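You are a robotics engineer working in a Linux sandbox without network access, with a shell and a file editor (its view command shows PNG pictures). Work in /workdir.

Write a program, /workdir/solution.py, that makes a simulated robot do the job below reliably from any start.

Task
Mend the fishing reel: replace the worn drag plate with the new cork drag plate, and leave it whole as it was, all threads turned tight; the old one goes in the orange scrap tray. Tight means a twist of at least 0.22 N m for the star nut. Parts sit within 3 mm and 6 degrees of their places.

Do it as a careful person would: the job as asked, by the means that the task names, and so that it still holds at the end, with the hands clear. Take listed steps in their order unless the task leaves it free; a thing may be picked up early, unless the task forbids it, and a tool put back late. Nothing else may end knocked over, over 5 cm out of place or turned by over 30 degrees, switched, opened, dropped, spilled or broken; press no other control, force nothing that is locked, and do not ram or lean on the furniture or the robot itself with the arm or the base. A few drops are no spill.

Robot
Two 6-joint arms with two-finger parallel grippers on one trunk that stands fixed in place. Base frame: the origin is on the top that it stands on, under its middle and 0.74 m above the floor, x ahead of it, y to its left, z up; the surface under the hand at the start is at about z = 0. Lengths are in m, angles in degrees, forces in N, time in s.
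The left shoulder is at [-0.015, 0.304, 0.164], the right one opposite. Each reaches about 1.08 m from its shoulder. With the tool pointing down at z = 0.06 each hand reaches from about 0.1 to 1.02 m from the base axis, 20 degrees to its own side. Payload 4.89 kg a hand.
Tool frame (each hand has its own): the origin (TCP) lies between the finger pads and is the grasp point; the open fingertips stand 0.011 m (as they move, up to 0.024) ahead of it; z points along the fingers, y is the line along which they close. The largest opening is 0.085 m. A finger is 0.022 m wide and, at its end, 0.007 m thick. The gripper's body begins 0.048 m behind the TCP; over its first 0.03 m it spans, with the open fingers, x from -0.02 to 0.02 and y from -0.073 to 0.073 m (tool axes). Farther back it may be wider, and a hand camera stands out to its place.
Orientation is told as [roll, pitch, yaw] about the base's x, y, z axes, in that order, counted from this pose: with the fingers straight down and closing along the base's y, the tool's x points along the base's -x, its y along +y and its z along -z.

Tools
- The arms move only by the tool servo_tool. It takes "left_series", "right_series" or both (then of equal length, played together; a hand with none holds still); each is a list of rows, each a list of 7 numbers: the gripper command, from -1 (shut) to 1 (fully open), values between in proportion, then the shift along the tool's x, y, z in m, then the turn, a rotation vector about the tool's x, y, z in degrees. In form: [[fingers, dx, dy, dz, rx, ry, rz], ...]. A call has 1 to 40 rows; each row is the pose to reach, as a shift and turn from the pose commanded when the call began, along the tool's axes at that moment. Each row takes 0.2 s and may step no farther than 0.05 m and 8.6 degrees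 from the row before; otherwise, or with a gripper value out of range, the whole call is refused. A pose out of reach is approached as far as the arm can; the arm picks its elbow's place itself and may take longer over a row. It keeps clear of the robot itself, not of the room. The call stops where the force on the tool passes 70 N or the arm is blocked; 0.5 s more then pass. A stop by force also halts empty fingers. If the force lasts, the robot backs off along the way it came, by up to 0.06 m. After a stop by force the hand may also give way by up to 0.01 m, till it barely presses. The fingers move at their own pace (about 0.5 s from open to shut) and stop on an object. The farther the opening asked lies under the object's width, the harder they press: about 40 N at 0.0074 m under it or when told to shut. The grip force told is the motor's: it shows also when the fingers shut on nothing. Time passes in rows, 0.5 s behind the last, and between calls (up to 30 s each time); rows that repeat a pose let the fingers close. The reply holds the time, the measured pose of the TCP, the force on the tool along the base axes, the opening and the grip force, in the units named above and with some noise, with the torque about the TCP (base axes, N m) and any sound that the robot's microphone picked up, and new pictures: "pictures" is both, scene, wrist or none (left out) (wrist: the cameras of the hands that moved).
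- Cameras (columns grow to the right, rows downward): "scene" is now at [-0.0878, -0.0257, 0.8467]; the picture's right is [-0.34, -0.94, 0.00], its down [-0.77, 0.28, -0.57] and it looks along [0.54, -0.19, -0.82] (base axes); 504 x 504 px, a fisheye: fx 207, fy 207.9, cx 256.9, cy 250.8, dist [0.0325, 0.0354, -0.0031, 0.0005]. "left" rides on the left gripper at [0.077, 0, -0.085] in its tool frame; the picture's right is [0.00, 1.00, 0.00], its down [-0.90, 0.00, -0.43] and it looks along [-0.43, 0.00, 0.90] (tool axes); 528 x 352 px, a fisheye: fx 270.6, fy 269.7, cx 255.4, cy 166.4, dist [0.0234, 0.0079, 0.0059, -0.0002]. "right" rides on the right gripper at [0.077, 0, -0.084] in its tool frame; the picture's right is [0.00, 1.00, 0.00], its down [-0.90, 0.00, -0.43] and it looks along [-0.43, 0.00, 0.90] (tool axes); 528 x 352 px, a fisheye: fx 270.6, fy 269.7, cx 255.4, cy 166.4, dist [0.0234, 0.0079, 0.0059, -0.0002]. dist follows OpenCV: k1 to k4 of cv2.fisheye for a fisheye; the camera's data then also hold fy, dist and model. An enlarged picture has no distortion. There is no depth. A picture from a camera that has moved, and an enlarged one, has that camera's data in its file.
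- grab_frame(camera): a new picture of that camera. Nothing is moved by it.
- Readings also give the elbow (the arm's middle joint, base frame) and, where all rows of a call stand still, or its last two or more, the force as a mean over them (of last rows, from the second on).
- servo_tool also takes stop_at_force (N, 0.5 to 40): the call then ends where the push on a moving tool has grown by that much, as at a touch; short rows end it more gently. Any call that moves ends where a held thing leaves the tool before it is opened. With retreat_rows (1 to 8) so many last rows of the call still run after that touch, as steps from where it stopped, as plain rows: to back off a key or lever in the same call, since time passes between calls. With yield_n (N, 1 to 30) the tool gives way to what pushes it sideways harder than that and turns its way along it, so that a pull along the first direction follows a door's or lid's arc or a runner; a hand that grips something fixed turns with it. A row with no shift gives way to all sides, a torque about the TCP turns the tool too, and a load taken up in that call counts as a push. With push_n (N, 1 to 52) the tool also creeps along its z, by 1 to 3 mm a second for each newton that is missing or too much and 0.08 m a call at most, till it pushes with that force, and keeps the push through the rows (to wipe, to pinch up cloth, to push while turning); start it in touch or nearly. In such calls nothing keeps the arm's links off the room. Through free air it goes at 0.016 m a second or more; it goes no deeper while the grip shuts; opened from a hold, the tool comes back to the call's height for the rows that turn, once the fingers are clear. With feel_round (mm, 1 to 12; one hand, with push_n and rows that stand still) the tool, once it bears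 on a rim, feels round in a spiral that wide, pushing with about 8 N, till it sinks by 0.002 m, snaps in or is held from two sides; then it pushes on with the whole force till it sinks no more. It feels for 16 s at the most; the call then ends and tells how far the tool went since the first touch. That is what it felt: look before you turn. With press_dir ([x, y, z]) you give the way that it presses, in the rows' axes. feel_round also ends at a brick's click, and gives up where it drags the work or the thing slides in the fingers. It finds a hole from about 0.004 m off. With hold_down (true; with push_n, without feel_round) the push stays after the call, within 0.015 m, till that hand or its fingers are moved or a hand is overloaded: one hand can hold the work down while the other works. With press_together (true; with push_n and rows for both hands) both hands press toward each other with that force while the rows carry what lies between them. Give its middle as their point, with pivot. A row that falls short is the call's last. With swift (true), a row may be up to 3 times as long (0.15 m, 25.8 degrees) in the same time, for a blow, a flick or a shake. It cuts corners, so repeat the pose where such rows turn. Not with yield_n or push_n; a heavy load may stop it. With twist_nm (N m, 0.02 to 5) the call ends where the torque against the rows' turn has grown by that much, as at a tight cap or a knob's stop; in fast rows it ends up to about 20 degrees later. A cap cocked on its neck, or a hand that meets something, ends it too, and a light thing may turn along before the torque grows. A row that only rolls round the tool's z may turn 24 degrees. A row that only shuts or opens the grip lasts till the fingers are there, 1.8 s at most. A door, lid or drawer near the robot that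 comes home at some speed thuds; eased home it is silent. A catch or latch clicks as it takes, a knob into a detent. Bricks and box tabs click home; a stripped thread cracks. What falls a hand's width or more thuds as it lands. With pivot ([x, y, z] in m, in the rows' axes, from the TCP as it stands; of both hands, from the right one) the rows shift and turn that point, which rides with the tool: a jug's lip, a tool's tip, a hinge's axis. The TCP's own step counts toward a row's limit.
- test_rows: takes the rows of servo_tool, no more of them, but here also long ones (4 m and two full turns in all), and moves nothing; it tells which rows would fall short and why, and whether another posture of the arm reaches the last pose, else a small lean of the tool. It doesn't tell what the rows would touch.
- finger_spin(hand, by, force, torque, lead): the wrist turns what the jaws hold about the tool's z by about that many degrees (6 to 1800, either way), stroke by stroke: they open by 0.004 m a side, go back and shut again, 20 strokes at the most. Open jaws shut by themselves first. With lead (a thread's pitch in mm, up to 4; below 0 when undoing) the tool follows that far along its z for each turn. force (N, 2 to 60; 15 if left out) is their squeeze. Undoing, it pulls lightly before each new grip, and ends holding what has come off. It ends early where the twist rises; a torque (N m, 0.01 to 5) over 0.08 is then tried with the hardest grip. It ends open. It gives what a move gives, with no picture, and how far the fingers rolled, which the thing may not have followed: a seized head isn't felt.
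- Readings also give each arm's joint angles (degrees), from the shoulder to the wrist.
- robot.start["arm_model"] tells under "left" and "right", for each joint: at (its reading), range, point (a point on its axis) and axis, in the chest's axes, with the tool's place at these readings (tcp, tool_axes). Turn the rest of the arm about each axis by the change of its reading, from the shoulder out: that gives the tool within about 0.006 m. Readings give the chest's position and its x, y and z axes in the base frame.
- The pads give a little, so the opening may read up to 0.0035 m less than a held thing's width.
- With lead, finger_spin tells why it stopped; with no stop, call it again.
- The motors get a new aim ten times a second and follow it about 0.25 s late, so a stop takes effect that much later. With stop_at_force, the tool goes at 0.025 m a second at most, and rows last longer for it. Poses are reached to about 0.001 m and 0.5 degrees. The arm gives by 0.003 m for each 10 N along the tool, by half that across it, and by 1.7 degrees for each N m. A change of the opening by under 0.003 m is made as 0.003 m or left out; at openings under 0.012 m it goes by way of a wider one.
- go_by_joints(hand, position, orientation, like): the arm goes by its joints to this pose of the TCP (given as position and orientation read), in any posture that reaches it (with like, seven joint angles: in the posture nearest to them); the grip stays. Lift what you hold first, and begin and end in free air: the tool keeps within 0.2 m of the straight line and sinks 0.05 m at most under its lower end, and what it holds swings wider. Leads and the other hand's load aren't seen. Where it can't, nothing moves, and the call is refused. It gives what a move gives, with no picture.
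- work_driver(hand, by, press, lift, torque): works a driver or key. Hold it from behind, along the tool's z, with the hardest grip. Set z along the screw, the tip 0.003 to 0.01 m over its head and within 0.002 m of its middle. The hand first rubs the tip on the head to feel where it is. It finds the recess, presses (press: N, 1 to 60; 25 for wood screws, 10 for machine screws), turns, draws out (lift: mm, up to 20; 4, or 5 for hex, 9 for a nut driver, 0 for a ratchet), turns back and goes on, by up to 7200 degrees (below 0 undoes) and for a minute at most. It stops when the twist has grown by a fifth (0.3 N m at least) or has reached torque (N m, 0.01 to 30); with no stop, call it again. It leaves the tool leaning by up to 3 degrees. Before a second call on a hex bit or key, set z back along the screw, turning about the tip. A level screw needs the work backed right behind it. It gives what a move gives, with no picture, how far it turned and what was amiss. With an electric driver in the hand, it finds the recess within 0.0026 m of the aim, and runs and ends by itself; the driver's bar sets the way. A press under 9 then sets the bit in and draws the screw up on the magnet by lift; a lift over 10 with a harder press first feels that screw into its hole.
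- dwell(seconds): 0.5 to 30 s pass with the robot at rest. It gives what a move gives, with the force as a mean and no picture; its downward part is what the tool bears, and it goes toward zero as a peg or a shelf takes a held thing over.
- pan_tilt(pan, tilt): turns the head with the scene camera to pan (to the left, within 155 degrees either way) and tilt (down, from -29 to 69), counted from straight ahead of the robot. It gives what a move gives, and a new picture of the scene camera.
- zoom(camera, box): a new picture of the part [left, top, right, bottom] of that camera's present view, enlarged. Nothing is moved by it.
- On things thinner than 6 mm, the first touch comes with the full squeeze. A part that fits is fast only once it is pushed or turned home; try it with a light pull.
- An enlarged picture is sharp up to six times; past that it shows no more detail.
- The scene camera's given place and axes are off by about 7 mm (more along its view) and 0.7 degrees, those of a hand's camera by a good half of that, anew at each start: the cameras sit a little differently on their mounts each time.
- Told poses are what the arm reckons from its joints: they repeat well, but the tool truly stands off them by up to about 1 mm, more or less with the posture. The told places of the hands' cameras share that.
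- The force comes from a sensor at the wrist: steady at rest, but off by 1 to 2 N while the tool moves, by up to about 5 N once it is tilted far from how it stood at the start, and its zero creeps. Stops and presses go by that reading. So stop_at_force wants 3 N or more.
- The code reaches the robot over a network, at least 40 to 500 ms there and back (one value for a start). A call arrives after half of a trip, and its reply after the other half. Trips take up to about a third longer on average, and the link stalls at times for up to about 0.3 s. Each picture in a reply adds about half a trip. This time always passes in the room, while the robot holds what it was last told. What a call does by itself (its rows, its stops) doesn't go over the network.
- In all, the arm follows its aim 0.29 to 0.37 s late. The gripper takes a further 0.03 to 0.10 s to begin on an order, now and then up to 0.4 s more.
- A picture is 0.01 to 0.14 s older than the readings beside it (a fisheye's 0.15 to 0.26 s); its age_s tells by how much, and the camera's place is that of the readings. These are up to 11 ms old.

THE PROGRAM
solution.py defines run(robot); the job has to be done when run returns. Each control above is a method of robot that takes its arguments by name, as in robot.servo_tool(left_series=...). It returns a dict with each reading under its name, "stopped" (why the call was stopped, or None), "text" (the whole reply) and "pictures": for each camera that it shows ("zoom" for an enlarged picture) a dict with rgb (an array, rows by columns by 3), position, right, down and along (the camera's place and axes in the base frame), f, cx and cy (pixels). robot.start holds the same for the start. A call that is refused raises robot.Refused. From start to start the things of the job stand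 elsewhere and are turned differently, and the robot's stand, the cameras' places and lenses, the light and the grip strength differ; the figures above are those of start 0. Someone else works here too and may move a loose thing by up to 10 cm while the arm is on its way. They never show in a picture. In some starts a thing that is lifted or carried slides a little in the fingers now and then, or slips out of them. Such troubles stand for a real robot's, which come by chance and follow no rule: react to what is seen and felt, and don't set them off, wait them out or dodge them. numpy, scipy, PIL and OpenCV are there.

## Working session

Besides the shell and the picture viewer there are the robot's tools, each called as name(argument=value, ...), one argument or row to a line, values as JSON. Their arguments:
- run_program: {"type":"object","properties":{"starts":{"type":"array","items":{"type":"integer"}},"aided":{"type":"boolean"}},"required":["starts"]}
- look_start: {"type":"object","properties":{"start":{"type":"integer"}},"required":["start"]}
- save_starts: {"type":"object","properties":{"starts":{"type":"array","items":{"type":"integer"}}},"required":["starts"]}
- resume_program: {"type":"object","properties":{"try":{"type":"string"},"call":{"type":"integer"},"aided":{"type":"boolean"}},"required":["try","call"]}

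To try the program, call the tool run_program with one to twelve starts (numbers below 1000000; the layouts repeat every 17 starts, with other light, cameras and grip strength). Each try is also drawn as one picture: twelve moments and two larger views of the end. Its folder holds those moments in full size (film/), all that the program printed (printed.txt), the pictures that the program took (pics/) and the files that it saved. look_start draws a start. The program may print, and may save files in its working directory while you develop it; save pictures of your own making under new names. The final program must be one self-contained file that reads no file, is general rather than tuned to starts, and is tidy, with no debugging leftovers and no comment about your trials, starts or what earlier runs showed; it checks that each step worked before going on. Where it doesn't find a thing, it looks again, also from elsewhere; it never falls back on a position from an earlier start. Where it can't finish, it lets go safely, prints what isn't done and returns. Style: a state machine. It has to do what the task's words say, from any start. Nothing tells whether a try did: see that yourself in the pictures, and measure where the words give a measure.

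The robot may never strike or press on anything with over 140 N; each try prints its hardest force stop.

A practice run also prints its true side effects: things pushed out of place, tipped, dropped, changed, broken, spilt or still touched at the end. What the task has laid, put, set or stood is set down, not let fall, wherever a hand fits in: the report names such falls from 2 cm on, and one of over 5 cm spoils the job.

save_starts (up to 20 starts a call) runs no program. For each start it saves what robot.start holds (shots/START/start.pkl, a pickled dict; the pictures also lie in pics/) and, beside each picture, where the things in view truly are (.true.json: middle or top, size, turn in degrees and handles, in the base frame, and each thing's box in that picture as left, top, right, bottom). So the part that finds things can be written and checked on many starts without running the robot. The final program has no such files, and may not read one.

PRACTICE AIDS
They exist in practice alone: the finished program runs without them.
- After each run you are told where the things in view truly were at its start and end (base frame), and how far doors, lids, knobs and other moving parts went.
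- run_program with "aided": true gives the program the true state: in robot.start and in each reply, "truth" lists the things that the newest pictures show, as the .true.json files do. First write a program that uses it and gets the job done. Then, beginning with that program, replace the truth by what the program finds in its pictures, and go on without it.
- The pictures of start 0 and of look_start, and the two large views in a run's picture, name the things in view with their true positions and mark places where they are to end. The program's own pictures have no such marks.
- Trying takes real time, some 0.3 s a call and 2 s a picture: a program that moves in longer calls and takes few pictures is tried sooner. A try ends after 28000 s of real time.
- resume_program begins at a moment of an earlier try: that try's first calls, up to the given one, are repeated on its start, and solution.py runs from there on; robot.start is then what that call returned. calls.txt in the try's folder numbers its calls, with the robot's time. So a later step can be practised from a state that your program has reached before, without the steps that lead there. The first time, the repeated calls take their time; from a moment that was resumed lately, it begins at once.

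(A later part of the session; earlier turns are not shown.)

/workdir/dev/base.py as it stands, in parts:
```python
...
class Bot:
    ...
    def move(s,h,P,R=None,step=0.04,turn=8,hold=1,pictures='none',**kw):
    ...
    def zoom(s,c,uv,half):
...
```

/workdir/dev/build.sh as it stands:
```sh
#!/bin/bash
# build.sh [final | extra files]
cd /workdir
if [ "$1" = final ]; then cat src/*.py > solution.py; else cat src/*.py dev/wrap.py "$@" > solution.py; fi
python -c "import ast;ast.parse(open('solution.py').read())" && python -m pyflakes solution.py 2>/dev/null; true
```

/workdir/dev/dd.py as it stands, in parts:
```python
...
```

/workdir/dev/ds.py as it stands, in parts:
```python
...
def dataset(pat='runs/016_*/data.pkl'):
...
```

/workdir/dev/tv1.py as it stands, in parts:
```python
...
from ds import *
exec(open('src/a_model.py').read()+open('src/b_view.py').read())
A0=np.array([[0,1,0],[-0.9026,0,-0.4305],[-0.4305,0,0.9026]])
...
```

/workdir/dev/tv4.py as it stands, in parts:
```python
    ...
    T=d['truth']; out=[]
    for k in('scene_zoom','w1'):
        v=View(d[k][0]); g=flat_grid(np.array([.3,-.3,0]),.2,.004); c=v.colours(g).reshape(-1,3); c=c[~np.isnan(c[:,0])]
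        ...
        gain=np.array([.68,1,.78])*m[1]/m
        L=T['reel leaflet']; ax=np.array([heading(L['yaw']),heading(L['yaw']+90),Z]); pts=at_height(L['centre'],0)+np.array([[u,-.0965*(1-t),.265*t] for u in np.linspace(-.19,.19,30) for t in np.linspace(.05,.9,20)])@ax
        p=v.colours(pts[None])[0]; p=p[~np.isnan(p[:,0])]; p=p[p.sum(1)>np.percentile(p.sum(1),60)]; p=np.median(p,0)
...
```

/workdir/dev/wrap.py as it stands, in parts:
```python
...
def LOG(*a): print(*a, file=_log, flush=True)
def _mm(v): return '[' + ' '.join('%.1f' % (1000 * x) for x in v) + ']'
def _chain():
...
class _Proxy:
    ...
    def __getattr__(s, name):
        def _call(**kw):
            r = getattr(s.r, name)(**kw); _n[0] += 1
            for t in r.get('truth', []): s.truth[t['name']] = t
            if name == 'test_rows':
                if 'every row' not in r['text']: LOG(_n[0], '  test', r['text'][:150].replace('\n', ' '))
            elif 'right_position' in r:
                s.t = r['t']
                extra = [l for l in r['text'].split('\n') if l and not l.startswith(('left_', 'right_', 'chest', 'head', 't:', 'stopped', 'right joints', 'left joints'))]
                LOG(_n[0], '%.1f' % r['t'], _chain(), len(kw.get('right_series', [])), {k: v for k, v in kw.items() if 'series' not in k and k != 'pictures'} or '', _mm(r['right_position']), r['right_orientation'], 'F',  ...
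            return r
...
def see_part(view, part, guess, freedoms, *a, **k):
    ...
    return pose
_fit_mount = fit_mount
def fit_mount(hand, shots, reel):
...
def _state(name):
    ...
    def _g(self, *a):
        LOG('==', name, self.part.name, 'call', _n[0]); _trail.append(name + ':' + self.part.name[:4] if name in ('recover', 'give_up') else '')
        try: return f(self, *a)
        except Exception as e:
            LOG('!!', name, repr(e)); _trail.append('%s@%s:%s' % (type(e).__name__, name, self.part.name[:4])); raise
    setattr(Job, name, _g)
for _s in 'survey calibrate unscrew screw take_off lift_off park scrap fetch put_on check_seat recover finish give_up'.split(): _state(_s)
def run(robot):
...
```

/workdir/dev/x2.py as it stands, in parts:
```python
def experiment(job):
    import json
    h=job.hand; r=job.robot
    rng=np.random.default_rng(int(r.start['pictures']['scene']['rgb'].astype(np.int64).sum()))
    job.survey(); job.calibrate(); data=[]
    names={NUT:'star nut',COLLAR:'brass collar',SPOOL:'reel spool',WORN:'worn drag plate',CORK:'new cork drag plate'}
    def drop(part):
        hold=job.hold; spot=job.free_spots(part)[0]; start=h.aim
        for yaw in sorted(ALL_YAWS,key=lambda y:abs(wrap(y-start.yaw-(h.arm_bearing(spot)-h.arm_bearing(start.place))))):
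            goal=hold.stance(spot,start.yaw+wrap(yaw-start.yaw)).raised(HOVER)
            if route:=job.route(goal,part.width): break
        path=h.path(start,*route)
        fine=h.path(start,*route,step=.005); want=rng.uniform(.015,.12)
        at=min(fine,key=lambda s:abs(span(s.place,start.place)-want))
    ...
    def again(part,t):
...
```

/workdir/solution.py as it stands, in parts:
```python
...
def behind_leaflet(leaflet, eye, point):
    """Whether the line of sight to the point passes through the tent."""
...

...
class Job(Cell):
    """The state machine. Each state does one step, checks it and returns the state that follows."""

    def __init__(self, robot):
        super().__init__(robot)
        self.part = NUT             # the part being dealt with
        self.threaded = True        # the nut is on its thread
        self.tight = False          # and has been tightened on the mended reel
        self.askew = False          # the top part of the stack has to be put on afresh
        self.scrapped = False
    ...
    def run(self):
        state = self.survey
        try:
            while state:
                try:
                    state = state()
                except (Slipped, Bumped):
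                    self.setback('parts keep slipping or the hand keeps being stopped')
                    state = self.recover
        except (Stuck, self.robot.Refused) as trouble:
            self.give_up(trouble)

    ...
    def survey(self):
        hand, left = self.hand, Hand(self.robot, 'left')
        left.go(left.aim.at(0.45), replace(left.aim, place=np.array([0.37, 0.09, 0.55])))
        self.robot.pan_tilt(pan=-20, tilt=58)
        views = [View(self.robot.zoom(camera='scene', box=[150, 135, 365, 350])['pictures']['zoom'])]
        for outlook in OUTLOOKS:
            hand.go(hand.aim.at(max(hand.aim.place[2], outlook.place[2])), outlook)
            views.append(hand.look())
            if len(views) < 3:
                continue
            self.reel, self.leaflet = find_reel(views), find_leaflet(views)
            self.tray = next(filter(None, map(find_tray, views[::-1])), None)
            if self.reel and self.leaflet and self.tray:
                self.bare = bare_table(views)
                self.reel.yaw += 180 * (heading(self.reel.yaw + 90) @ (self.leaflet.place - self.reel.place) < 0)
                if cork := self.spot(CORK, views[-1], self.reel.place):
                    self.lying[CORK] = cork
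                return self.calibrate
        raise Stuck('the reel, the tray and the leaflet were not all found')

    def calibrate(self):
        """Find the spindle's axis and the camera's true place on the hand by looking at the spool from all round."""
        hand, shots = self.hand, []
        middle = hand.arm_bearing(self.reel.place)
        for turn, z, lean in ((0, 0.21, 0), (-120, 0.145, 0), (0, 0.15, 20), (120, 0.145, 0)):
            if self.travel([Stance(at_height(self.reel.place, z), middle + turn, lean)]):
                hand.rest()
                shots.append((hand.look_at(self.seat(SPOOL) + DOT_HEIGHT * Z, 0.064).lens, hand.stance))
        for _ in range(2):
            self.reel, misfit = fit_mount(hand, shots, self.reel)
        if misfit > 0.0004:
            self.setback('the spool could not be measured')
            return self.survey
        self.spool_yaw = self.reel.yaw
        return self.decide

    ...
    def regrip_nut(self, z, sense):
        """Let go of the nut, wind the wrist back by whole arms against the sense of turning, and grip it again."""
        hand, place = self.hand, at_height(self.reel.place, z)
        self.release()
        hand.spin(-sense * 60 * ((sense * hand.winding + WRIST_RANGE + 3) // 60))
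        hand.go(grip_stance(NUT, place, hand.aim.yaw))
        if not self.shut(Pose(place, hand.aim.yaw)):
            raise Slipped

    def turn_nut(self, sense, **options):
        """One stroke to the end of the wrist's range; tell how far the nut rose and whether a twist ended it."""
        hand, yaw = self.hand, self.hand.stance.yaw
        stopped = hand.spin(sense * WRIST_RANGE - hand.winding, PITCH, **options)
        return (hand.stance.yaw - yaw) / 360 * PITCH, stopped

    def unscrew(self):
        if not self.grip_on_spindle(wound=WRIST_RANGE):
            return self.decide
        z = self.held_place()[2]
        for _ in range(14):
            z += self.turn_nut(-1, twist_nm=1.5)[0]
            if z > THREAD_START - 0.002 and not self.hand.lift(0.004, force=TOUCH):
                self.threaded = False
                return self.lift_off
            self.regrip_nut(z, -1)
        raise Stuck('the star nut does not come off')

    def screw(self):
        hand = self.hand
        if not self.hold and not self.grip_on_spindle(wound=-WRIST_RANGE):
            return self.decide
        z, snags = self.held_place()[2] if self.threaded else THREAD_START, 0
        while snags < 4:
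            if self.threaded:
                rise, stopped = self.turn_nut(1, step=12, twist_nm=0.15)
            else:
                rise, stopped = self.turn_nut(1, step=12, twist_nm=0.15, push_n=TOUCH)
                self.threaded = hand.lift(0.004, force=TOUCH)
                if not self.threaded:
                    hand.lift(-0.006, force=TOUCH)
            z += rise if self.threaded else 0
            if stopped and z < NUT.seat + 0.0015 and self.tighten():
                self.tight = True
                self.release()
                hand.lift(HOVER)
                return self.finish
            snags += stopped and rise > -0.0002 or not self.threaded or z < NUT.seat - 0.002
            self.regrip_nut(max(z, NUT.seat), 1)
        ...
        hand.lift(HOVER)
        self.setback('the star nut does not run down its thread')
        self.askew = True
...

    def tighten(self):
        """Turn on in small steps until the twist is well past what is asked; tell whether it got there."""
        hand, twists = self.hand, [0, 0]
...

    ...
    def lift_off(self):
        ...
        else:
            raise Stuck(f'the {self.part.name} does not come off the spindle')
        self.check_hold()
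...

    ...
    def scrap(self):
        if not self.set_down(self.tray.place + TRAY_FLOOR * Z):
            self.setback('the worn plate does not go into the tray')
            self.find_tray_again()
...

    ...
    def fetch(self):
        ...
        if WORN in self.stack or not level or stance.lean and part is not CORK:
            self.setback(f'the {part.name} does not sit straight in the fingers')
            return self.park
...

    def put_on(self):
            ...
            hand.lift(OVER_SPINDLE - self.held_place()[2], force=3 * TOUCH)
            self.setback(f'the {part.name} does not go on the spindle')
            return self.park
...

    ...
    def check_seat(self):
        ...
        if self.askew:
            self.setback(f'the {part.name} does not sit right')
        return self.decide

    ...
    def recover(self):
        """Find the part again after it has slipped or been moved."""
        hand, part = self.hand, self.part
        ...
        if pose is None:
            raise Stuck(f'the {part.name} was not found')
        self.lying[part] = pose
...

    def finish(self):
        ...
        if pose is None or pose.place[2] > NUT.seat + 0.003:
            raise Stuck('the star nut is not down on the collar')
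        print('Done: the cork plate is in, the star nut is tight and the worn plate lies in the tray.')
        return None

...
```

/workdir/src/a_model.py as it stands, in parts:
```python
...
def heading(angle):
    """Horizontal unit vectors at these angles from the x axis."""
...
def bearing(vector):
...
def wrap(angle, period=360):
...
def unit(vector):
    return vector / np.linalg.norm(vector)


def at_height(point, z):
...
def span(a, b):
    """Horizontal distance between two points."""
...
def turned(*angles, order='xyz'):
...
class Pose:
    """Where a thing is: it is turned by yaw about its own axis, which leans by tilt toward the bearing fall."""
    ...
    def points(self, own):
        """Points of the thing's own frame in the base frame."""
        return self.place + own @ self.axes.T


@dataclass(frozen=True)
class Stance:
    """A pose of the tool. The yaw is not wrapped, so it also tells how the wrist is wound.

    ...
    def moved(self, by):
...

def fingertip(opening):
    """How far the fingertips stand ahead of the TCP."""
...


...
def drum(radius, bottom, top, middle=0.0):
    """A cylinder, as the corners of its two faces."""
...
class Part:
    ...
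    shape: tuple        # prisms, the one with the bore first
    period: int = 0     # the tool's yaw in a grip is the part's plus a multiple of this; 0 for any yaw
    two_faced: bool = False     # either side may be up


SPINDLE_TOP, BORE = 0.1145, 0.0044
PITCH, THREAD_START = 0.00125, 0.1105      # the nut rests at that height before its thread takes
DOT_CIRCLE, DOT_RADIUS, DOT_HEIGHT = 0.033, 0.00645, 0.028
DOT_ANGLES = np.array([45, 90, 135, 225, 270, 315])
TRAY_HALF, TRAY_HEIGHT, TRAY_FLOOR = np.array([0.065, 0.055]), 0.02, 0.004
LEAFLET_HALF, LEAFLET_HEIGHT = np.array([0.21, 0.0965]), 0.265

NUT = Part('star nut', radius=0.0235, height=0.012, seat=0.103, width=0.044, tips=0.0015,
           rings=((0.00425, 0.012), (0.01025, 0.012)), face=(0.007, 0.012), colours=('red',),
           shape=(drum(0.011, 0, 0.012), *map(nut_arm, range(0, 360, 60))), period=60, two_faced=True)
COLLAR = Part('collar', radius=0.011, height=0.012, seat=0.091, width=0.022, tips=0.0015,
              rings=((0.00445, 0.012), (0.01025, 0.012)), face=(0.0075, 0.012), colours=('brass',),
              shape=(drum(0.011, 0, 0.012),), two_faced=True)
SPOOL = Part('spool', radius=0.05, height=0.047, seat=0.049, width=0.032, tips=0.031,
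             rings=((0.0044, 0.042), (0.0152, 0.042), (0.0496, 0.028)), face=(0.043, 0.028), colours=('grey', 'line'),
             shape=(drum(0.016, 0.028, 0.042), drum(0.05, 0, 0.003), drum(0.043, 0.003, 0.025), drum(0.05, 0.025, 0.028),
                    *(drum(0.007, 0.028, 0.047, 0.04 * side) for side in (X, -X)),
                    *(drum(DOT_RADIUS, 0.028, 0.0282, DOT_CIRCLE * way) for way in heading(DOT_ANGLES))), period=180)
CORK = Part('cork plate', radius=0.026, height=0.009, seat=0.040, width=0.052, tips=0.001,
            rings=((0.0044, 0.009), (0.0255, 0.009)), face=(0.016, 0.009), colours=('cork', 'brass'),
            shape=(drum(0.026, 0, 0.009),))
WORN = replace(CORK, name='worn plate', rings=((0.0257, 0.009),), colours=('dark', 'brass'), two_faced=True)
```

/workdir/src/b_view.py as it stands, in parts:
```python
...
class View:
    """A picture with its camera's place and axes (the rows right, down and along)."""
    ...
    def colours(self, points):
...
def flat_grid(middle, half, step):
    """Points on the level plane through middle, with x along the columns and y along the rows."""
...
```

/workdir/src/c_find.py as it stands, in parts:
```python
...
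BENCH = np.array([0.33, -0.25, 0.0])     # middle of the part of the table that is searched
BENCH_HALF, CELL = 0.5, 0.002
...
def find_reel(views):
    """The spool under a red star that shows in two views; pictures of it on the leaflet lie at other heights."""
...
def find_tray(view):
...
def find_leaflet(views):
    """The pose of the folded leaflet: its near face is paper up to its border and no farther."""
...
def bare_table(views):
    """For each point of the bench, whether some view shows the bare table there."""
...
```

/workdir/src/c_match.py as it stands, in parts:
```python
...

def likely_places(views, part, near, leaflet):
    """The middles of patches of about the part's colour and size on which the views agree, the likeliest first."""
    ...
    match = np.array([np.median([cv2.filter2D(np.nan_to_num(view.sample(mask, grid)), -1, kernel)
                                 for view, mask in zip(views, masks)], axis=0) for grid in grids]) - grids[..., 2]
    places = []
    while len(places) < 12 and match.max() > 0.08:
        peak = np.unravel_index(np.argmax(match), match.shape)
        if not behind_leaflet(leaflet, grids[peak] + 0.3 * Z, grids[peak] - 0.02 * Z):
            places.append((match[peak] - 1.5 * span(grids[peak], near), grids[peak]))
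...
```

View /workdir/pics/m.png

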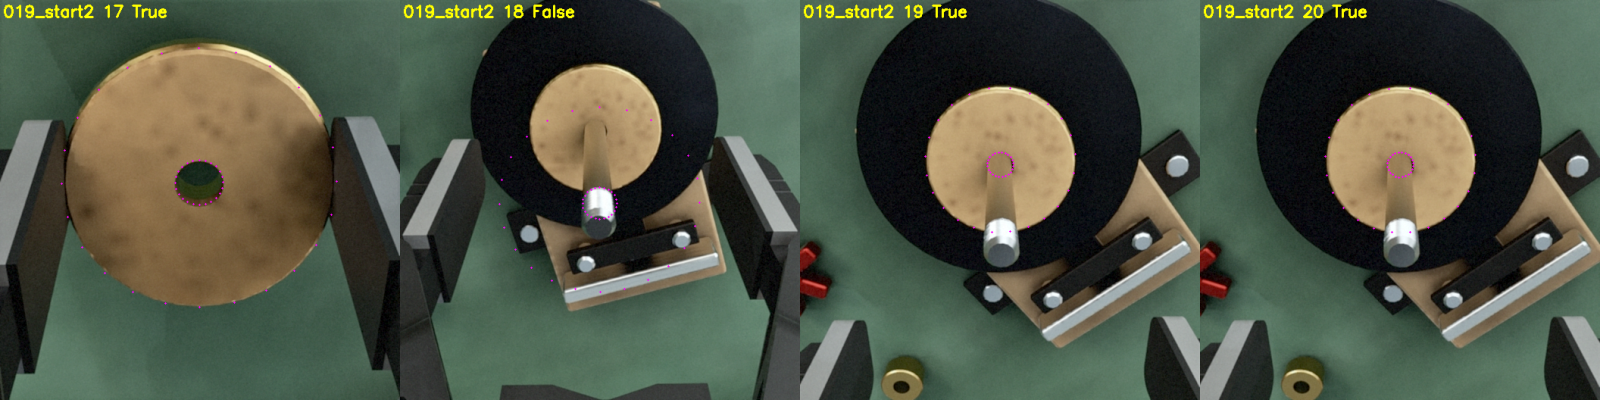

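```bash
cd /workdir; cat > src/d_hand.py <<'E'
# ---------------------------------------------------------------- the hand

class Slipped(Exception):
    """The part is not in the fingers, or not where it should be."""


class Bumped(Exception):
    """A move through what seemed to be free air was stopped."""


class Stuck(Exception):
    """The job cannot go on."""


class Hand:
    """One arm with its gripper and camera."""

    def __init__(self, robot, side):
        self.robot, self.side, self.reply, self.fingers = robot, side, robot.start, 1.0
        self.base = at_height(robot.start['arm_model'][side]['point'][0], 0)
        camera, stance = View(robot.start['pictures'][side]), self.stance
        self.lens = camera.lens
        self.mount_place = (camera.place - stance.place) @ stance.axes
        self.mount_axes = Rotation.from_matrix(camera.axes @ stance.axes).as_matrix()
        self.mount_error = np.zeros(6)
        self.aim = stance       # the pose last commanded; rows count from it

    def reading(self, name):
        return np.array(self.reply[f'{self.side}_{name}'])

    @property
    def stance(self):
        roll, lean, yaw = self.reading('orientation')
        joints = self.reading('joint angles')
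        wound = joints[0] - joints[6]
        return Stance(self.reading('position'), wound + wrap(yaw - wound), lean, roll)

    @property
    def opening(self):
        return float(self.reading('grip_width'))

    @property
    def winding(self):
        return float(self.reading('joint angles')[6])

    def arm_bearing(self, point):
        """The shoulder's angle with the wrist over this point: the yaw in the middle of the wrist's range."""
        return bearing(point - self.base) - np.degrees(np.arcsin(min(0.134 / span(point, self.base), 1)))

    def balls(self, stance, opening):
        """Balls (x, y, z, radius) that cover the fingers, the gripper's body, the camera and the wrist's joints."""
        tip, pad = fingertip(opening), opening / 2
        half = [(x, pad + 0.004, tip - back, 0.004) for x in (-0.0075, 0.0075) for back in (0.004, 0.012, 0.022)]
        half += [(0, pad + 0.012, tip - 0.038, 0.014), (0, max(pad + 0.016, 0.045), -0.042, 0.018),
                 (0, 0.03, -0.068, 0.022), (0.075, 0.02, -0.098, 0.026)]
        balls = np.array(half + [(x, -y, z, radius) for x, y, z, radius in half]
                         + [(0, 0, -0.068, 0.02), (0, 0, -0.11, 0.043), (0, 0, -0.16, 0.046), (0, 0, -WRIST, 0.065)])
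        balls[:, :3] = stance.place + balls[:, :3] @ stance.axes.T
        across = heading(self.arm_bearing(balls[-1]) + 90)
        joint = balls[-1, :3] + 0.1 * unit(np.cross(across, stance.axes[:, 2]))
        return np.array([*balls, (*joint, 0.065), (*(joint - 0.127 * across), 0.065)])

    # seeing

    def view(self, picture, stance):
        axes = self.mount_axes @ stance.axes.T
        place = stance.place + stance.axes @ self.mount_place + self.mount_error[:3] @ axes
        return View(picture, place, Rotation.from_rotvec(self.mount_error[3:]).as_matrix() @ axes)

    def look(self):
        return self.view(self.robot.grab_frame(camera=self.side)['pictures'][self.side], self.stance)

    def look_at(self, point, radius):
        box = self.view(self.lens, self.stance).box(point, radius)
        return self.view(self.robot.zoom(camera=self.side, box=box)['pictures']['zoom'], self.stance)

    # moving

    def series(self, path):
        """The rows for a path of stances, with turns that count on past half a circle."""
        aim, rows, last = self.aim, [], np.zeros(3)
        for stance in path:
            turn = Rotation.from_matrix(aim.axes.T @ stance.axes).as_rotvec(degrees=True)
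            other_way = turn * (1 - 360 / max(np.linalg.norm(turn), 1e-9))
            last = min(turn, other_way, key=lambda option: np.linalg.norm(option - last))
            rows.append([self.fingers, *map(float, (stance.place - aim.place) @ aim.axes), *map(float, last)])
        return {f'{self.side}_series': rows}

    def play(self, path, **options):
        """Follow the path and tell whether something stopped the tool."""
        self.reply = self.robot.servo_tool(**self.series(path), pictures='none', **options)
        stopped, now, aim = self.reply['stopped'] or '', self.stance, path[-1]
        if 'now the measured one' in stopped or 'feel_round' in options:
            aim = now
        elif 'push_n' in options:
            aim = aim.at(now.place[2])
        elif stopped:
            way = unit(aim.place - self.aim.place)
            aim = aim.moved(way * (way @ (now.place - aim.place)))
        turn = Rotation.from_matrix(now.axes.T @ aim.axes).magnitude()
        self.aim = now if turn > np.radians(2) or np.linalg.norm(now.place - aim.place) > 0.004 else aim
        if 'left the tool' in stopped:
            raise Slipped
        return bool(stopped)

    def path(self, start, *stances, step=0.035):
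        """Steps from stance to stance that swing round the arm's base instead of cutting close to it."""
        def polar(s):
            return np.array([span(s.place, self.base), bearing(s.place - self.base), s.place[2], s.yaw, s.lean, s.roll])

        steps = []
        for a, b in zip(map(polar, (start, *stances)), map(polar, stances)):
            change = b - a
            length = np.linalg.norm([change[0], np.radians(change[1]) * max(a[0], b[0]), change[2]])
            count = int(max(length / step, abs(change[3:]).sum() / 8) + 0.99)
            for radius, angle, z, *turn in np.linspace(a, b, count + 1)[1:]:
                steps.append(Stance(self.base + radius * heading(angle) + z * Z, *turn))
        return steps

    def reaches(self, *stances):
        path = self.path(self.aim, *stances) + [stances[-1]]
        thinned = path[::-(len(path) // 40 + 1)][::-1]
        return 'every row is in reach' in self.robot.test_rows(**self.series(thinned))['text']

    def go(self, *stances):
        path = self.path(self.aim, *stances) + [stances[-1]]
        for first in range(0, len(path), 40):
            if self.play(path[first:first + 40]):
                raise Bumped

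    def probe(self, shift, force):
        """Move straight and slowly by this vector; tell whether a touch of that force ended the move."""
        shares = np.linspace(0, 1, min(int(np.linalg.norm(shift) / 0.004), 38) + 2)[1:]
        return self.play([self.aim.moved(share * shift) for share in (*shares, 1)], stop_at_force=force)

    def feel_for_hole(self):
        """Press down lightly and search in a spiral until the held part sinks."""
        self.play([self.aim] * 2, push_n=8, feel_round=4, press_dir=[float(x) for x in -Z @ self.aim.axes])

    def spin(self, angle, step=22.0, pitch=PITCH, **options):
        """Turn the upright tool, clockwise from above for a positive angle, following a thread of this pitch."""
        aim = self.aim
        return self.play([replace(aim, place=aim.place - pitch * turn / 360 * Z, yaw=aim.yaw - turn)
                          for turn in np.linspace(0, angle, int(abs(angle) / step) + 2)[1:]], **options)

    def rest(self):
        self.reply = self.robot.dwell(seconds=0.5)

    def set_fingers(self, opening):
        fingers = float(np.clip(2 * opening / 0.085 - 1, -1, 1))
        if fingers != self.fingers:
            self.fingers = fingers
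            self.play([self.aim])


E
cat > src/e_room.py <<'E'
# ---------------------------------------------------------------- keeping clear

MARGIN = 0.012          # gap kept to everything on the way


def block(middle, yaw, half_length, half_width, top):
    """An upright solid: (x, y, yaw, half length, half width, rounding, bottom, top)."""
    return middle[0], middle[1], yaw, half_length, half_width, 0, 0, top


def column(middle, radius, top, bottom=0):
    return middle[0], middle[1], 0, 0, 0, radius, bottom, top


def part_solids(part, pose):
    solids = []
    for corners in pose.points(np.array(part.shape)).reshape(len(part.shape), -1, 3):
        middle = corners.mean(0)
        radius = np.linalg.norm((corners - middle)[:, :2], axis=1).max()
        solids.append(column(middle, radius, corners[:, 2].max(), corners[:, 2].min()))
    return solids


def reel_solids(reel):
    """The back plate, and under and beside it the wooden block, the reel's foot and the brackets."""
    side = heading(reel.yaw + 90)
    return [column(reel.place, 0.056, 0.032, 0.024),
            block(reel.place + 0.027 * side, reel.yaw, 0.042, 0.073, 0.023),
            block(reel.place + 0.065 * side, reel.yaw, 0.036, 0.015, 0.052),
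            block(reel.place + 0.06 * side, reel.yaw, 0.065, 0.015, 0.012)]


def tray_solids(tray):
    """The four walls."""
    length, width = TRAY_HALF - 0.002
    return [block(tray.place + out * heading(tray.yaw + turn), tray.yaw + turn, 0.003, half, TRAY_HEIGHT)
            for turn, out, half in zip((0, 90, 180, 270), (length, width) * 2, (width, length) * 2)]


def leaflet_solids(leaflet):
    """The tent as a flight of steps."""
    return [block(leaflet.place, leaflet.yaw, LEAFLET_HALF[0] + 0.01, LEAFLET_HALF[1] * (1 - k / 14) + 0.004,
                  LEAFLET_HEIGHT * (k + 1) / 14) for k in range(14)]


def spacing(balls, solids):
    """For each ball (x, y, z, radius) and each solid, how far the ball's middle lies beside, above and below it."""
    x, y, yaw, half_length, half_width, rounding, bottom, top = np.array(solids).T
    dx, dy, z = balls[:, :1] - x, balls[:, 1:2] - y, balls[:, 2:3]
    cos, sin = np.cos(np.radians(yaw)), np.sin(np.radians(yaw))
    beyond = np.maximum([abs(dx * cos + dy * sin) - half_length, abs(dy * cos - dx * sin) - half_width], 0)
    return np.maximum(np.hypot(*beyond) - rounding, 0), z - top, bottom - z


def clearance(balls, solids):
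    """The smallest gap between any of the balls and any of the solids."""
    aside, above, below = spacing(balls, solids)
    return float((np.hypot(aside, np.maximum(np.maximum(above, below), 0)) - balls[:, 3:]).min())


def rise_needed(balls, solids):
    """How far the balls have to go up to pass over the solids by MARGIN."""
    aside, above, _ = spacing(balls, solids)
    reach = balls[:, 3:] + MARGIN
    return float(np.max(np.sqrt(np.maximum(reach ** 2 - aside ** 2, 0)) - above, where=aside < reach, initial=0))


def lowest(balls):
    return float((balls[:, 2] - balls[:, 3]).min())


def arch(heights):
    """The indices of the heights on which a string, drawn tight over them from the first to the last, would lie."""
    corners = [0]
    while (last := corners[-1]) < len(heights) - 1:
        slopes = (heights[last + 1:] - heights[last]) / np.arange(1, len(heights) - last)
        corners.append(len(heights) - 1 - int(np.argmax(slopes[::-1])))
    return corners


# ---------------------------------------------------------------- holding a part

@dataclass(frozen=True)
class Hold:
    """How a part sits in the fingers: its place in the tool's frame, and the tool's yaw and lean in the part's."""
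    part: Part
    offset: np.ndarray
    yaw: float
    lean: float

    def place(self, stance):
        return stance.place + stance.axes @ self.offset

    def upright(self, place, yaw):
        """The stance, with the tool at this yaw, in which the part stands level at that place."""
        stance = Stance(place, yaw, self.lean)
        return stance.moved(-stance.axes @ self.offset)

    def at(self, pose):
        """The stance in which the part has this pose."""
        axes = pose.axes @ turned(0, self.lean, self.yaw)
        roll, lean, yaw = Rotation.from_matrix(axes).as_euler('xyz', degrees=True)
        return Stance(pose.place - axes * (-1, 1, -1) @ self.offset, yaw, lean, roll)

    def balls(self, stance):
        """Points over the part's two faces."""
        part = self.part
        own = np.concatenate([drum(share * part.radius, 0, part.height)[:, ::2] for share in (0.3, 0.65, 1)], axis=1)
        in_tool = self.offset + own.reshape(-1, 3) @ Stance(Z, self.yaw, self.lean).axes
        return np.c_[stance.place + in_tool @ stance.axes.T, np.zeros(len(in_tool))]


def plan_hold(part, yaw, lean):
    """A hold across the part: with the pads' lowest corner just clear of what it lies on, or else round its middle."""
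    axes = Stance(Z, yaw, lean).axes
    if lean > 50:
        return Hold(part, (fingertip(part.width) - 0.006) * Z - part.height / 2 * Z @ axes, yaw, lean)
    off_middle = min(lean / 5000, 0.008)
    above = part.tips + (0.011 - abs(off_middle)) * np.sin(np.radians(abs(lean)))
    return Hold(part, fingertip(part.width) * Z - off_middle * X - above * Z @ axes, yaw, lean)


E
cat > src/f_cell.py <<'E'
# ---------------------------------------------------------------- the work place: what is where, and safe moves in it

WRIST_RANGE = 165
OUTLOOKS = (Stance(np.array([0.36, -0.36, 0.33]), 0, 25), Stance(np.array([0.27, -0.2, 0.33]), 45, 20),
            Stance(np.array([0.4, -0.15, 0.36]), -40, 25), Stance(np.array([0.2, -0.15, 0.33]), 110, 20),
            Stance(np.array([0.45, -0.45, 0.33]), -90, 20))


class Cell:
    """What the robot knows of the table, and the moves and looks that rest on it."""

    def __init__(self, robot):
        self.robot = robot
        self.hand = Hand(robot, 'right')
        self.reel = self.tray = self.leaflet = self.bare = None
        self.stack = [WORN, SPOOL, COLLAR, NUT]     # on the spindle, lowest first
        self.lying = {}                             # the pose of each loose part that has been seen
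        self.hold = None
        self.clutter = 0.015                        # height up to which unknown things may stand on the table
        self.empty_grips = []                       # places where a part seemed to be, but could not be gripped

    def seat(self, part):
        return Pose(at_height(self.reel.place, part.seat), self.reel.yaw)

    def held_place(self):
        return self.hold.place(self.hand.stance)

    def parts(self, without=None):
        poses = {part: self.seat(part) for part in self.stack} | self.lying
        return [(part, pose) for part, pose in poses.items() if part is not without]

    def solids(self, without=None):
        """The camera's post, the arm's base and everything on the table."""
        return [column((0, 0), 0.05, 0.1), column(self.hand.base, 0.08, 0.1), *leaflet_solids(self.leaflet),
                *tray_solids(self.tray), *reel_solids(self.reel), column(self.reel.place, 0.004, SPINDLE_TOP),
                *(solid for part, pose in self.parts(without) for solid in part_solids(part, pose))]

    def in_tray(self, place, margin=0.0):
        offset = place - self.tray.place
        return all(abs(offset @ heading(self.tray.yaw + turn)) < half - margin for turn, half in zip((0, 90), TRAY_HALF))

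    def free_spots(self, part):
        """Places on the bare table, in front of the arm, with room for the part and the fingers; nearest first."""
        room = cv2.distanceTransform(self.bare, cv2.DIST_L2, 5)[::5, ::5] * CELL
        need = max(part.radius + 0.02, part.width / 2 + 0.035)
        spots = flat_grid(BENCH, BENCH_HALF, CELL)[::5, ::5][room > need]
        aside = spacing(spots, self.solids())[0].min(1)
        spots = [spot for spot in spots[aside > need] if 0.28 < span(spot, self.hand.base) < 0.7
                 and bearing(spot - self.hand.base) < 75 and not self.in_tray(spot)]
        return sorted(spots, key=lambda spot: span(spot, self.reel.place))

    # moving

    def balls(self, stance):
        """Balls that cover the hand and what it holds."""
        held = [self.hold.balls(stance)] if self.hold else []
        return np.concatenate([self.hand.balls(stance, self.hand.opening), *held])

    def route(self, goal):
        """Stances that lead to the goal in an arch over what stands in between; None if the arm can't follow any."""
        hand, start = self.hand, self.hand.aim
        solids = self.solids() + [column(BENCH, 2, self.clutter)]
        middle = Stance((start.place + goal.place) / 2, (start.yaw + goal.yaw) / 2, (start.lean + goal.lean) / 2)
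        outward = middle.moved(0.12 * heading(bearing(middle.place - hand.base)))
        for detour in ([], [outward], [outward.at(0.33)]):
            steps = [start, *hand.path(start, *detour, goal, step=0.012)]
            rises = np.array([rise_needed(self.balls(step), solids) for step in steps])
            corners = arch(rises)
            rises = np.interp(range(len(steps)), corners, rises[corners])
            corners = sorted({*corners, len(hand.path(start, *detour, step=0.012))})
            route = [steps[k].moved(rises[k] * Z) for k in corners] + [goal]
            if max(stance.place[2] for stance in route) < 0.42 and hand.reaches(*route):
                return route
        return None

    def travel(self, stances, above=0.0, behind=0.0, wound=None, toward=None):
        """Go to above or behind the best of these stances: upright, clear of things, the wrist wound about so far.

        The part that the hand goes toward is not in its way. Returns the stance's index, or None if none will do.
        """
        hand, solids, ranked = self.hand, self.solids(without=toward), []
        wound = hand.winding if wound is None else wound
        for index, stance in enumerate(stances):
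            wrist = stance.place - WRIST * stance.axes[:, 2]
            winding = wrap(hand.arm_bearing(wrist) - stance.yaw)
            stance = replace(stance, yaw=hand.arm_bearing(wrist) - winding)
            back = above * Z - behind * stance.axes[:, 2]
            balls = np.concatenate([hand.balls(stance.moved(share * back), hand.opening) for share in (0, 0.5, 1)])
            if abs(winding) <= WRIST_RANGE and span(wrist, hand.base) > 0.245 and lowest(balls) > -0.002:
                gap = clearance(balls, solids)
                cost = (abs(stance.lean) + 2 * abs(stance.roll)) / 15 + abs(winding - wound) / 150
                if gap > -0.002:
                    ranked.append((cost + 150 * max(0.015 - gap, 0) + 3 * (gap < 0.003), index, stance, back))
        for _, index, stance, back in sorted(ranked)[:30]:
            if (route := self.route(stance.moved(back))) and (not behind or hand.reaches(*route, stance)):
                hand.go(*route)
                return index
        return None

    # looking

    def face(self, point, distance, way=Z):
        """Bring the camera to that distance from the point, this way from it; False if it can't get there."""
        stances = []
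        for yaw, lean in product(range(0, 360, 30), (0, 20, 45)):
            camera = self.hand.view(self.hand.lens, Stance(np.zeros(3), yaw, lean))
            right, down, along = camera.axes @ -way
            if abs(right) < 0.6 * along and -0.35 < down / along < 0.12:
                stances.append(Stance(point + distance * way - camera.place, yaw, lean))
        return self.travel(stances) is not None

    def viewpoints(self, point, distance):
        """Visit up to three places, well apart, from which the camera has a free sight of the point."""
        def openness(way):
            sight = point + np.linspace(0.015, distance, 20)[:, None] * way
            return min(clearance(np.c_[sight, np.zeros(20)], solids), 0.012)

        solids, used = self.solids(), []
        ways = [Z, *(unit(Z + slope * way) for slope in (0.57, 1) for way in heading(np.arange(0, 360, 45.0)))]
        for way in sorted(ways, key=openness, reverse=True):
            if len(used) < 3 and all(way @ other < 0.88 for other in used) and self.face(point, distance, way):
                used.append(way)
                yield way

    def see(self, part, guess, freedoms):
        reach = max(np.linalg.norm(freedom * (1, 1, 0.5)) for freedom in freedoms)
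        view = self.hand.look_at(guess + part.face[1] * Z, part.radius + reach + 0.004)
        return see_part(view, part, guess, freedoms)

    def see_lying(self, part, place):
        """The part's pose if it lies flat near that place on the table or in the tray."""
        return self.see(part, at_height(place, TRAY_FLOOR * self.in_tray(place)), [0.012 * X, 0.012 * Y])

    def see_on_spindle(self, part):
        """The part's pose if it is on the spindle, at its seat or a little above."""
        return self.see(part, self.seat(part).place + 0.004 * Z, [0.007 * Z, 0.0006 * X, 0.0006 * Y])

    def check_hold(self):
        """Measure how the part sits in the fingers now; tell whether it shows there, lying level."""
        hold, part, stance = self.hold, self.hold.part, self.hand.stance
        if self.hand.opening < part.width / 2:
            raise Slipped
        guess = hold.place(stance)
        view = self.hand.look_at(guess + part.face[1] * Z, part.radius + 0.008)
        pose = see_part(view, part, guess, [0.002 * X, 0.002 * Y])
        if pose is None or span(pose.place, guess) > 0.001:
            sight = unit(guess + part.face[1] * Z - view.place)
            pose = see_part(view, part, guess, [0.006 * X, 0.006 * Y, 0.012 * sight])
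        if pose is not None:
            turn = wrap(stance.yaw - pose.yaw - hold.yaw, part.period) if part.period else 0
            self.hold = Hold(part, (pose.place - stance.place) @ stance.axes, hold.yaw + turn, hold.lean)
        return pose is not None

    def examine(self, part, point):
        """Look closely at a point from several sides: how well the part shows near it, and its pose."""
        views = [self.hand.look_at(point, part.radius + 0.035) for _ in self.viewpoints(point, 0.18 + part.radius)]
        return locate(views, part, point, 0.03) if len(views) > 1 else (0, None)

    def ruled_out(self, part, place):
        """Whether a look-alike lies there, or the fingers have twice shut on nothing there."""
        return (sum(np.linalg.norm(place - other) < 0.02 for other in self.empty_grips) > 1
                or any('brass' in part.colours and other.colours[-1] == 'brass'
                       and np.linalg.norm(place - pose.place) < other.radius for other, pose in self.parts()))

    def search(self, part, near):
        """Look round for a loose part, first about the point near; its pose, or None.

        The longer the search lasts, the poorer a match will do, as the part may be half hidden.
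        """
        around = [self.hand.base + radius * heading(angle) for radius in (0.28, 0.58) for angle in (-20, 25, 70, 105)]
        tried, best, enough = [], (0, None), part.match
        for middle in [at_height(near, 0), *sorted(around, key=lambda point: span(point, near))]:
            views = [self.hand.look() for _ in self.viewpoints(middle, 0.3)]
            places = likely_places(views, part, near, self.leaflet) if len(views) > 1 else []
            fresh = [place for place in places
                     if not self.ruled_out(part, place) and all(span(place, other) > 0.025 for other in tried)]
            for place in fresh[:2]:
                tried.append(place)
                score, pose = self.examine(part, place)
                if score > best[0] and not self.ruled_out(part, pose.place):
                    best = score, pose
                if best[0] > enough:
                    return best[1]
            enough *= 0.88
            if best[0] > enough:
                return best[1]
        return None

    def measure_tray(self):
        for _ in self.viewpoints(self.tray.place, 0.3):
            if tray := find_tray(self.hand.look()):
                self.tray = tray
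                return


E
cat > src/g_job.py <<'E'
# ---------------------------------------------------------------- the job

MENDED = [CORK, SPOOL, COLLAR, NUT]
ALL_YAWS = np.arange(0, 360, 15.0)
OVER_SPINDLE = SPINDLE_TOP + MARGIN + 0.001
HOVER = 0.03            # how far short of a grip or a set-down the hand stops to look
SPARE = 0.018           # how much wider than a part the fingers open
STEEPEST = 50           # the most that the tool leans to set a part down
TOUCH = 4.0             # N
TIGHT = 0.36            # N m


class Job(Cell):
    """The state machine. Each state does one step, checks it and returns the state that follows."""

    def __init__(self, robot):
        super().__init__(robot)
        self.part = NUT             # the part being dealt with
        self.part_yaw = 0.0         # how it was turned when it was last gripped
        self.threaded = True        # the nut is on its thread
        self.tight = False          # and has been tightened on the mended reel
        self.askew = False          # the top part of the stack has to be put on afresh
        self.scrapped = False
        self.setbacks = 0

    def run(self):
        state = self.survey
        try:
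            while state:
                try:
                    state = state()
                except Slipped:
                    self.setback(f'the {self.part.name} keeps getting lost')
                    state = self.recover
                except Bumped:
                    self.setback('the hand keeps being stopped')
                    state = self.back_off
        except (Stuck, self.robot.Refused) as trouble:
            self.give_up(trouble)

    def setback(self, why):
        self.setbacks += 1
        if self.setbacks > 40:
            raise Stuck(why)

    def arrive(self, stances, **options):
        index = self.travel(stances, **options)
        if index is None:
            raise Stuck(f'there is no clear way to handle the {self.part.name}')
        return index

    def rise(self):
        self.hand.go(self.hand.aim.moved(HOVER * Z))

    # getting to know the table

    def survey(self):
        hand, left = self.hand, Hand(self.robot, 'left')
        left.go(left.aim.at(0.45), replace(left.aim, place=np.array([0.37, 0.09, 0.55])))
        self.robot.pan_tilt(pan=-20, tilt=58)
        views = [View(self.robot.zoom(camera='scene', box=[150, 135, 365, 350])['pictures']['zoom'])]
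        for outlook in OUTLOOKS:
            hand.go(hand.aim.at(max(hand.aim.place[2], outlook.place[2])), outlook)
            views.append(hand.look())
            if len(views) < 3:
                continue
            reel, self.leaflet = find_reel(views), find_leaflet(views)
            self.tray = next(filter(None, map(find_tray, views[::-1])), None)
            if reel and self.leaflet and self.tray:
                foot_behind = heading(reel.yaw + 90) @ (self.leaflet.place - reel.place) > 0
                self.reel = Pose(reel.place, reel.yaw + (0 if foot_behind else 180))
                self.bare = bare_table(views)
                places = likely_places(views[1:], CORK, reel.place, self.leaflet)[:4]
                if cork := next(filter(None, (self.see_lying(CORK, place) for place in places)), None):
                    self.lying[CORK] = cork
                return self.calibrate
        raise Stuck('the reel, the tray and the leaflet were not all found')

    def calibrate(self):
        """Find the spindle's axis and the camera's true place on the hand by looking at the spool from all round."""
        hand, shots = self.hand, []
        middle = hand.arm_bearing(self.reel.place)
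        for turn, z, lean in ((0, 0.21, 0), (-120, 0.145, 0), (0, 0.15, 20), (120, 0.145, 0)):
            if self.travel([Stance(at_height(self.reel.place, z), middle + turn, lean)]) is not None:
                hand.rest()
                shots.append((hand.look_at(self.seat(SPOOL).place + DOT_HEIGHT * Z, 0.064).lens, hand.stance))
        for _ in range(2):
            self.reel, misfit = fit_mount(hand, shots, self.reel)
        if misfit > 0.0004:
            self.setback('the spool could not be measured')
            return self.survey
        return self.decide

    def decide(self):
        if self.askew or WORN in self.stack:
            self.part = self.stack[-1]
            return self.unscrew if self.threaded else self.take_off
        if not self.scrapped:
            self.part = WORN
            return self.fetch
        if self.stack != MENDED:
            self.part = MENDED[len(self.stack)]
            return self.fetch
        self.part = NUT
        return self.finish if self.tight else self.screw

    # taking hold

    def release(self, spare=SPARE):
        self.hold = None
        self.hand.set_fingers(self.part.width + spare)

    def approach(self, poses, leans, period, **options):
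        """Stop short of the best hold on the part, in one of these poses; that hold and pose, or None."""
        choices = [(plan_hold(self.part, yaw, lean), pose)
                   for pose, lean, yaw in product(poses, leans, range(0, 360, period or 15))]
        choices = [(hold, pose) for hold, pose in choices
                   if abs(hold.at(pose).lean - 15) < 42 and abs(hold.at(pose).roll) < 30]
        index = self.travel([hold.at(pose) for hold, pose in choices], behind=HOVER, toward=self.part, **options)
        return None if index is None else choices[index]

    def grip(self, hold, pose):
        """Come in on the part along the fingers and shut them; tell whether they hold it."""
        hand, stance = self.hand, hold.at(pose)
        stance = replace(stance, yaw=hand.aim.yaw + wrap(stance.yaw - hand.aim.yaw))
        along = stance.axes[:, 2]
        hand.go(stance.moved(along * (along @ (hand.aim.place - stance.place))))
        hand.probe(stance.place - hand.aim.place, 2 * TOUCH)
        if along @ (stance.place - hand.stance.place) < 0.003 and self.shut(hold, pose.place):
            self.part_yaw = pose.yaw
            return True
        self.release()
        hand.probe(-HOVER * along, 3 * TOUCH)
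        self.setback(f'the {self.part.name} could not be gripped')
        return False

    def shut(self, hold, place):
        self.hand.set_fingers(0)
        now = self.hand.stance
        self.hold = replace(hold, offset=(place - now.place) @ now.axes * (1, 0, 1))
        return abs(self.hand.opening - self.part.width) < 0.004

    def grip_on_spindle(self, wound=None):
        part = self.part
        self.release()
        pose = self.seat(part)
        for _ in range(2):
            choice = self.approach([pose], [25 if part in (WORN, CORK) else 0], part.period, wound=wound)
            if choice is None:
                raise Stuck(f'there is no clear way to the {part.name}')
            seen = self.see_on_spindle(part)
            if seen is None:
                raise Slipped
            turn = wrap(seen.yaw - pose.yaw, part.period) if part.period else 0
            height = seen.place[2] if seen.place[2] > part.seat + 0.003 else part.seat
            pose = Pose(at_height(pose.place, height), pose.yaw + turn)
            if abs(turn) < 5:
                break
        return self.grip(choice[0], pose)

    # the star nut

    def regrip_nut(self, z, sense):
        """Let go of the nut, wind the wrist back by whole arms against the sense of turning, and grip it again."""
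        hand, hold, place = self.hand, plan_hold(NUT, 0, 0), at_height(self.reel.place, z)
        self.release()
        hand.spin(-sense * 60 * ((sense * hand.winding + WRIST_RANGE + 3) // 60), pitch=0)
        hand.go(hold.upright(place, hand.aim.yaw))
        if not self.shut(hold, place):
            raise Slipped

    def turn_nut(self, sense, **options):
        """One stroke to the end of the wrist's range; tell how far the nut rose and whether a twist ended it."""
        hand, yaw = self.hand, self.hand.stance.yaw
        stopped = hand.spin(sense * WRIST_RANGE - hand.winding, **options)
        return (hand.stance.yaw - yaw) / 360 * PITCH, stopped

    def unscrew(self):
        if not self.grip_on_spindle(wound=WRIST_RANGE):
            return self.decide
        z = self.held_place()[2]
        for _ in range(14):
            z = min(z + self.turn_nut(-1, twist_nm=1.5)[0], THREAD_START + 0.001)
            if z > THREAD_START - 0.002 and not self.hand.probe(0.004 * Z, TOUCH):
                self.threaded = False
                return self.lift_off
            self.regrip_nut(z, -1)
        raise Stuck('the star nut does not come off')

    def screw(self):
        hand = self.hand
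        if not self.hold and not self.grip_on_spindle(wound=-WRIST_RANGE):
            return self.decide
        z, snags = self.held_place()[2] if self.threaded else THREAD_START, 0
        while snags < 4:
            if self.threaded:
                rise, stopped = self.turn_nut(1, step=12, twist_nm=0.15)
            else:
                rise, stopped = self.turn_nut(1, step=12, twist_nm=0.15, push_n=TOUCH)
                self.threaded = hand.probe(0.004 * Z, TOUCH)
                if not self.threaded:
                    hand.probe(-0.006 * Z, TOUCH)
            z += rise if self.threaded else 0
            if stopped and z < NUT.seat + 0.0015 and self.tighten():
                self.tight = True
                self.release()
                self.rise()
                return self.finish
            snags += stopped and rise > -0.0002 or not self.threaded or z < NUT.seat - 0.002
            self.regrip_nut(max(z, NUT.seat), 1)
        self.release()
        self.rise()
        self.setback('the star nut does not run down its thread')
        self.askew = True
        return self.decide

    def tighten(self):
        """Turn on in small steps until the twist is well past what is asked; tell whether it got there."""
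        hand, twists = self.hand, [0, 0]
        for step in range(14):
            if hand.winding > WRIST_RANGE + 3:
                self.regrip_nut(NUT.seat, 1)
            hand.spin(4)
            twists.append(hand.reading('ft_torque')[2])
            if np.median(twists[-3:]) >= TIGHT:
                return True
            if step >= 5 and max(twists[-3:]) < 0.1:
                break
        return False

    # off the spindle

    def take_off(self):
        if self.part is WORN:
            self.measure_tray()
        return self.lift_off if self.grip_on_spindle() else self.decide

    def draw_off(self):
        """Lift the held part clear of the spindle; tell whether it came."""
        for _ in range(4):
            if not self.hand.probe((OVER_SPINDLE - self.held_place()[2]) * Z, TOUCH if self.part is NUT else 3 * TOUCH):
                return True
            if self.part is NUT:
                break
        return False

    def lift_off(self):
        if not self.draw_off():
            self.setback(f'the {self.part.name} does not come off the spindle')
            self.threaded = self.part is NUT
            self.release()
            self.rise()
            return self.decide
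        self.check_hold()
        if self.held_place()[2] < OVER_SPINDLE - 0.003:
            self.draw_off()
        self.stack.pop()
        self.askew = False
        return self.scrap if self.part is WORN else self.park

    def set_down(self, spot):
        """Lower the part onto the spot, as level as the tool can bring it, and let go; False if there is no way."""
        hand, hold, stances = self.hand, self.hold, []
        for yaw in ALL_YAWS:
            stance = replace(hold, lean=min(hold.lean, STEEPEST)).upright(spot, yaw)
            stances.append(stance.moved((spot[2] - lowest(self.balls(stance))) * Z))
        if self.travel(stances, above=HOVER) is None:
            return False
        if not hand.probe(-(HOVER + 0.008) * Z, TOUCH):
            self.rise()
            return False
        self.lying[self.part] = Pose(at_height(self.held_place(), spot[2]), hand.stance.yaw - hold.yaw)
        self.release()
        self.rise()
        return True

    def look_again(self):
        """Measure the part where it should lie; tell whether it lies flat there."""
        known = self.lying[self.part]
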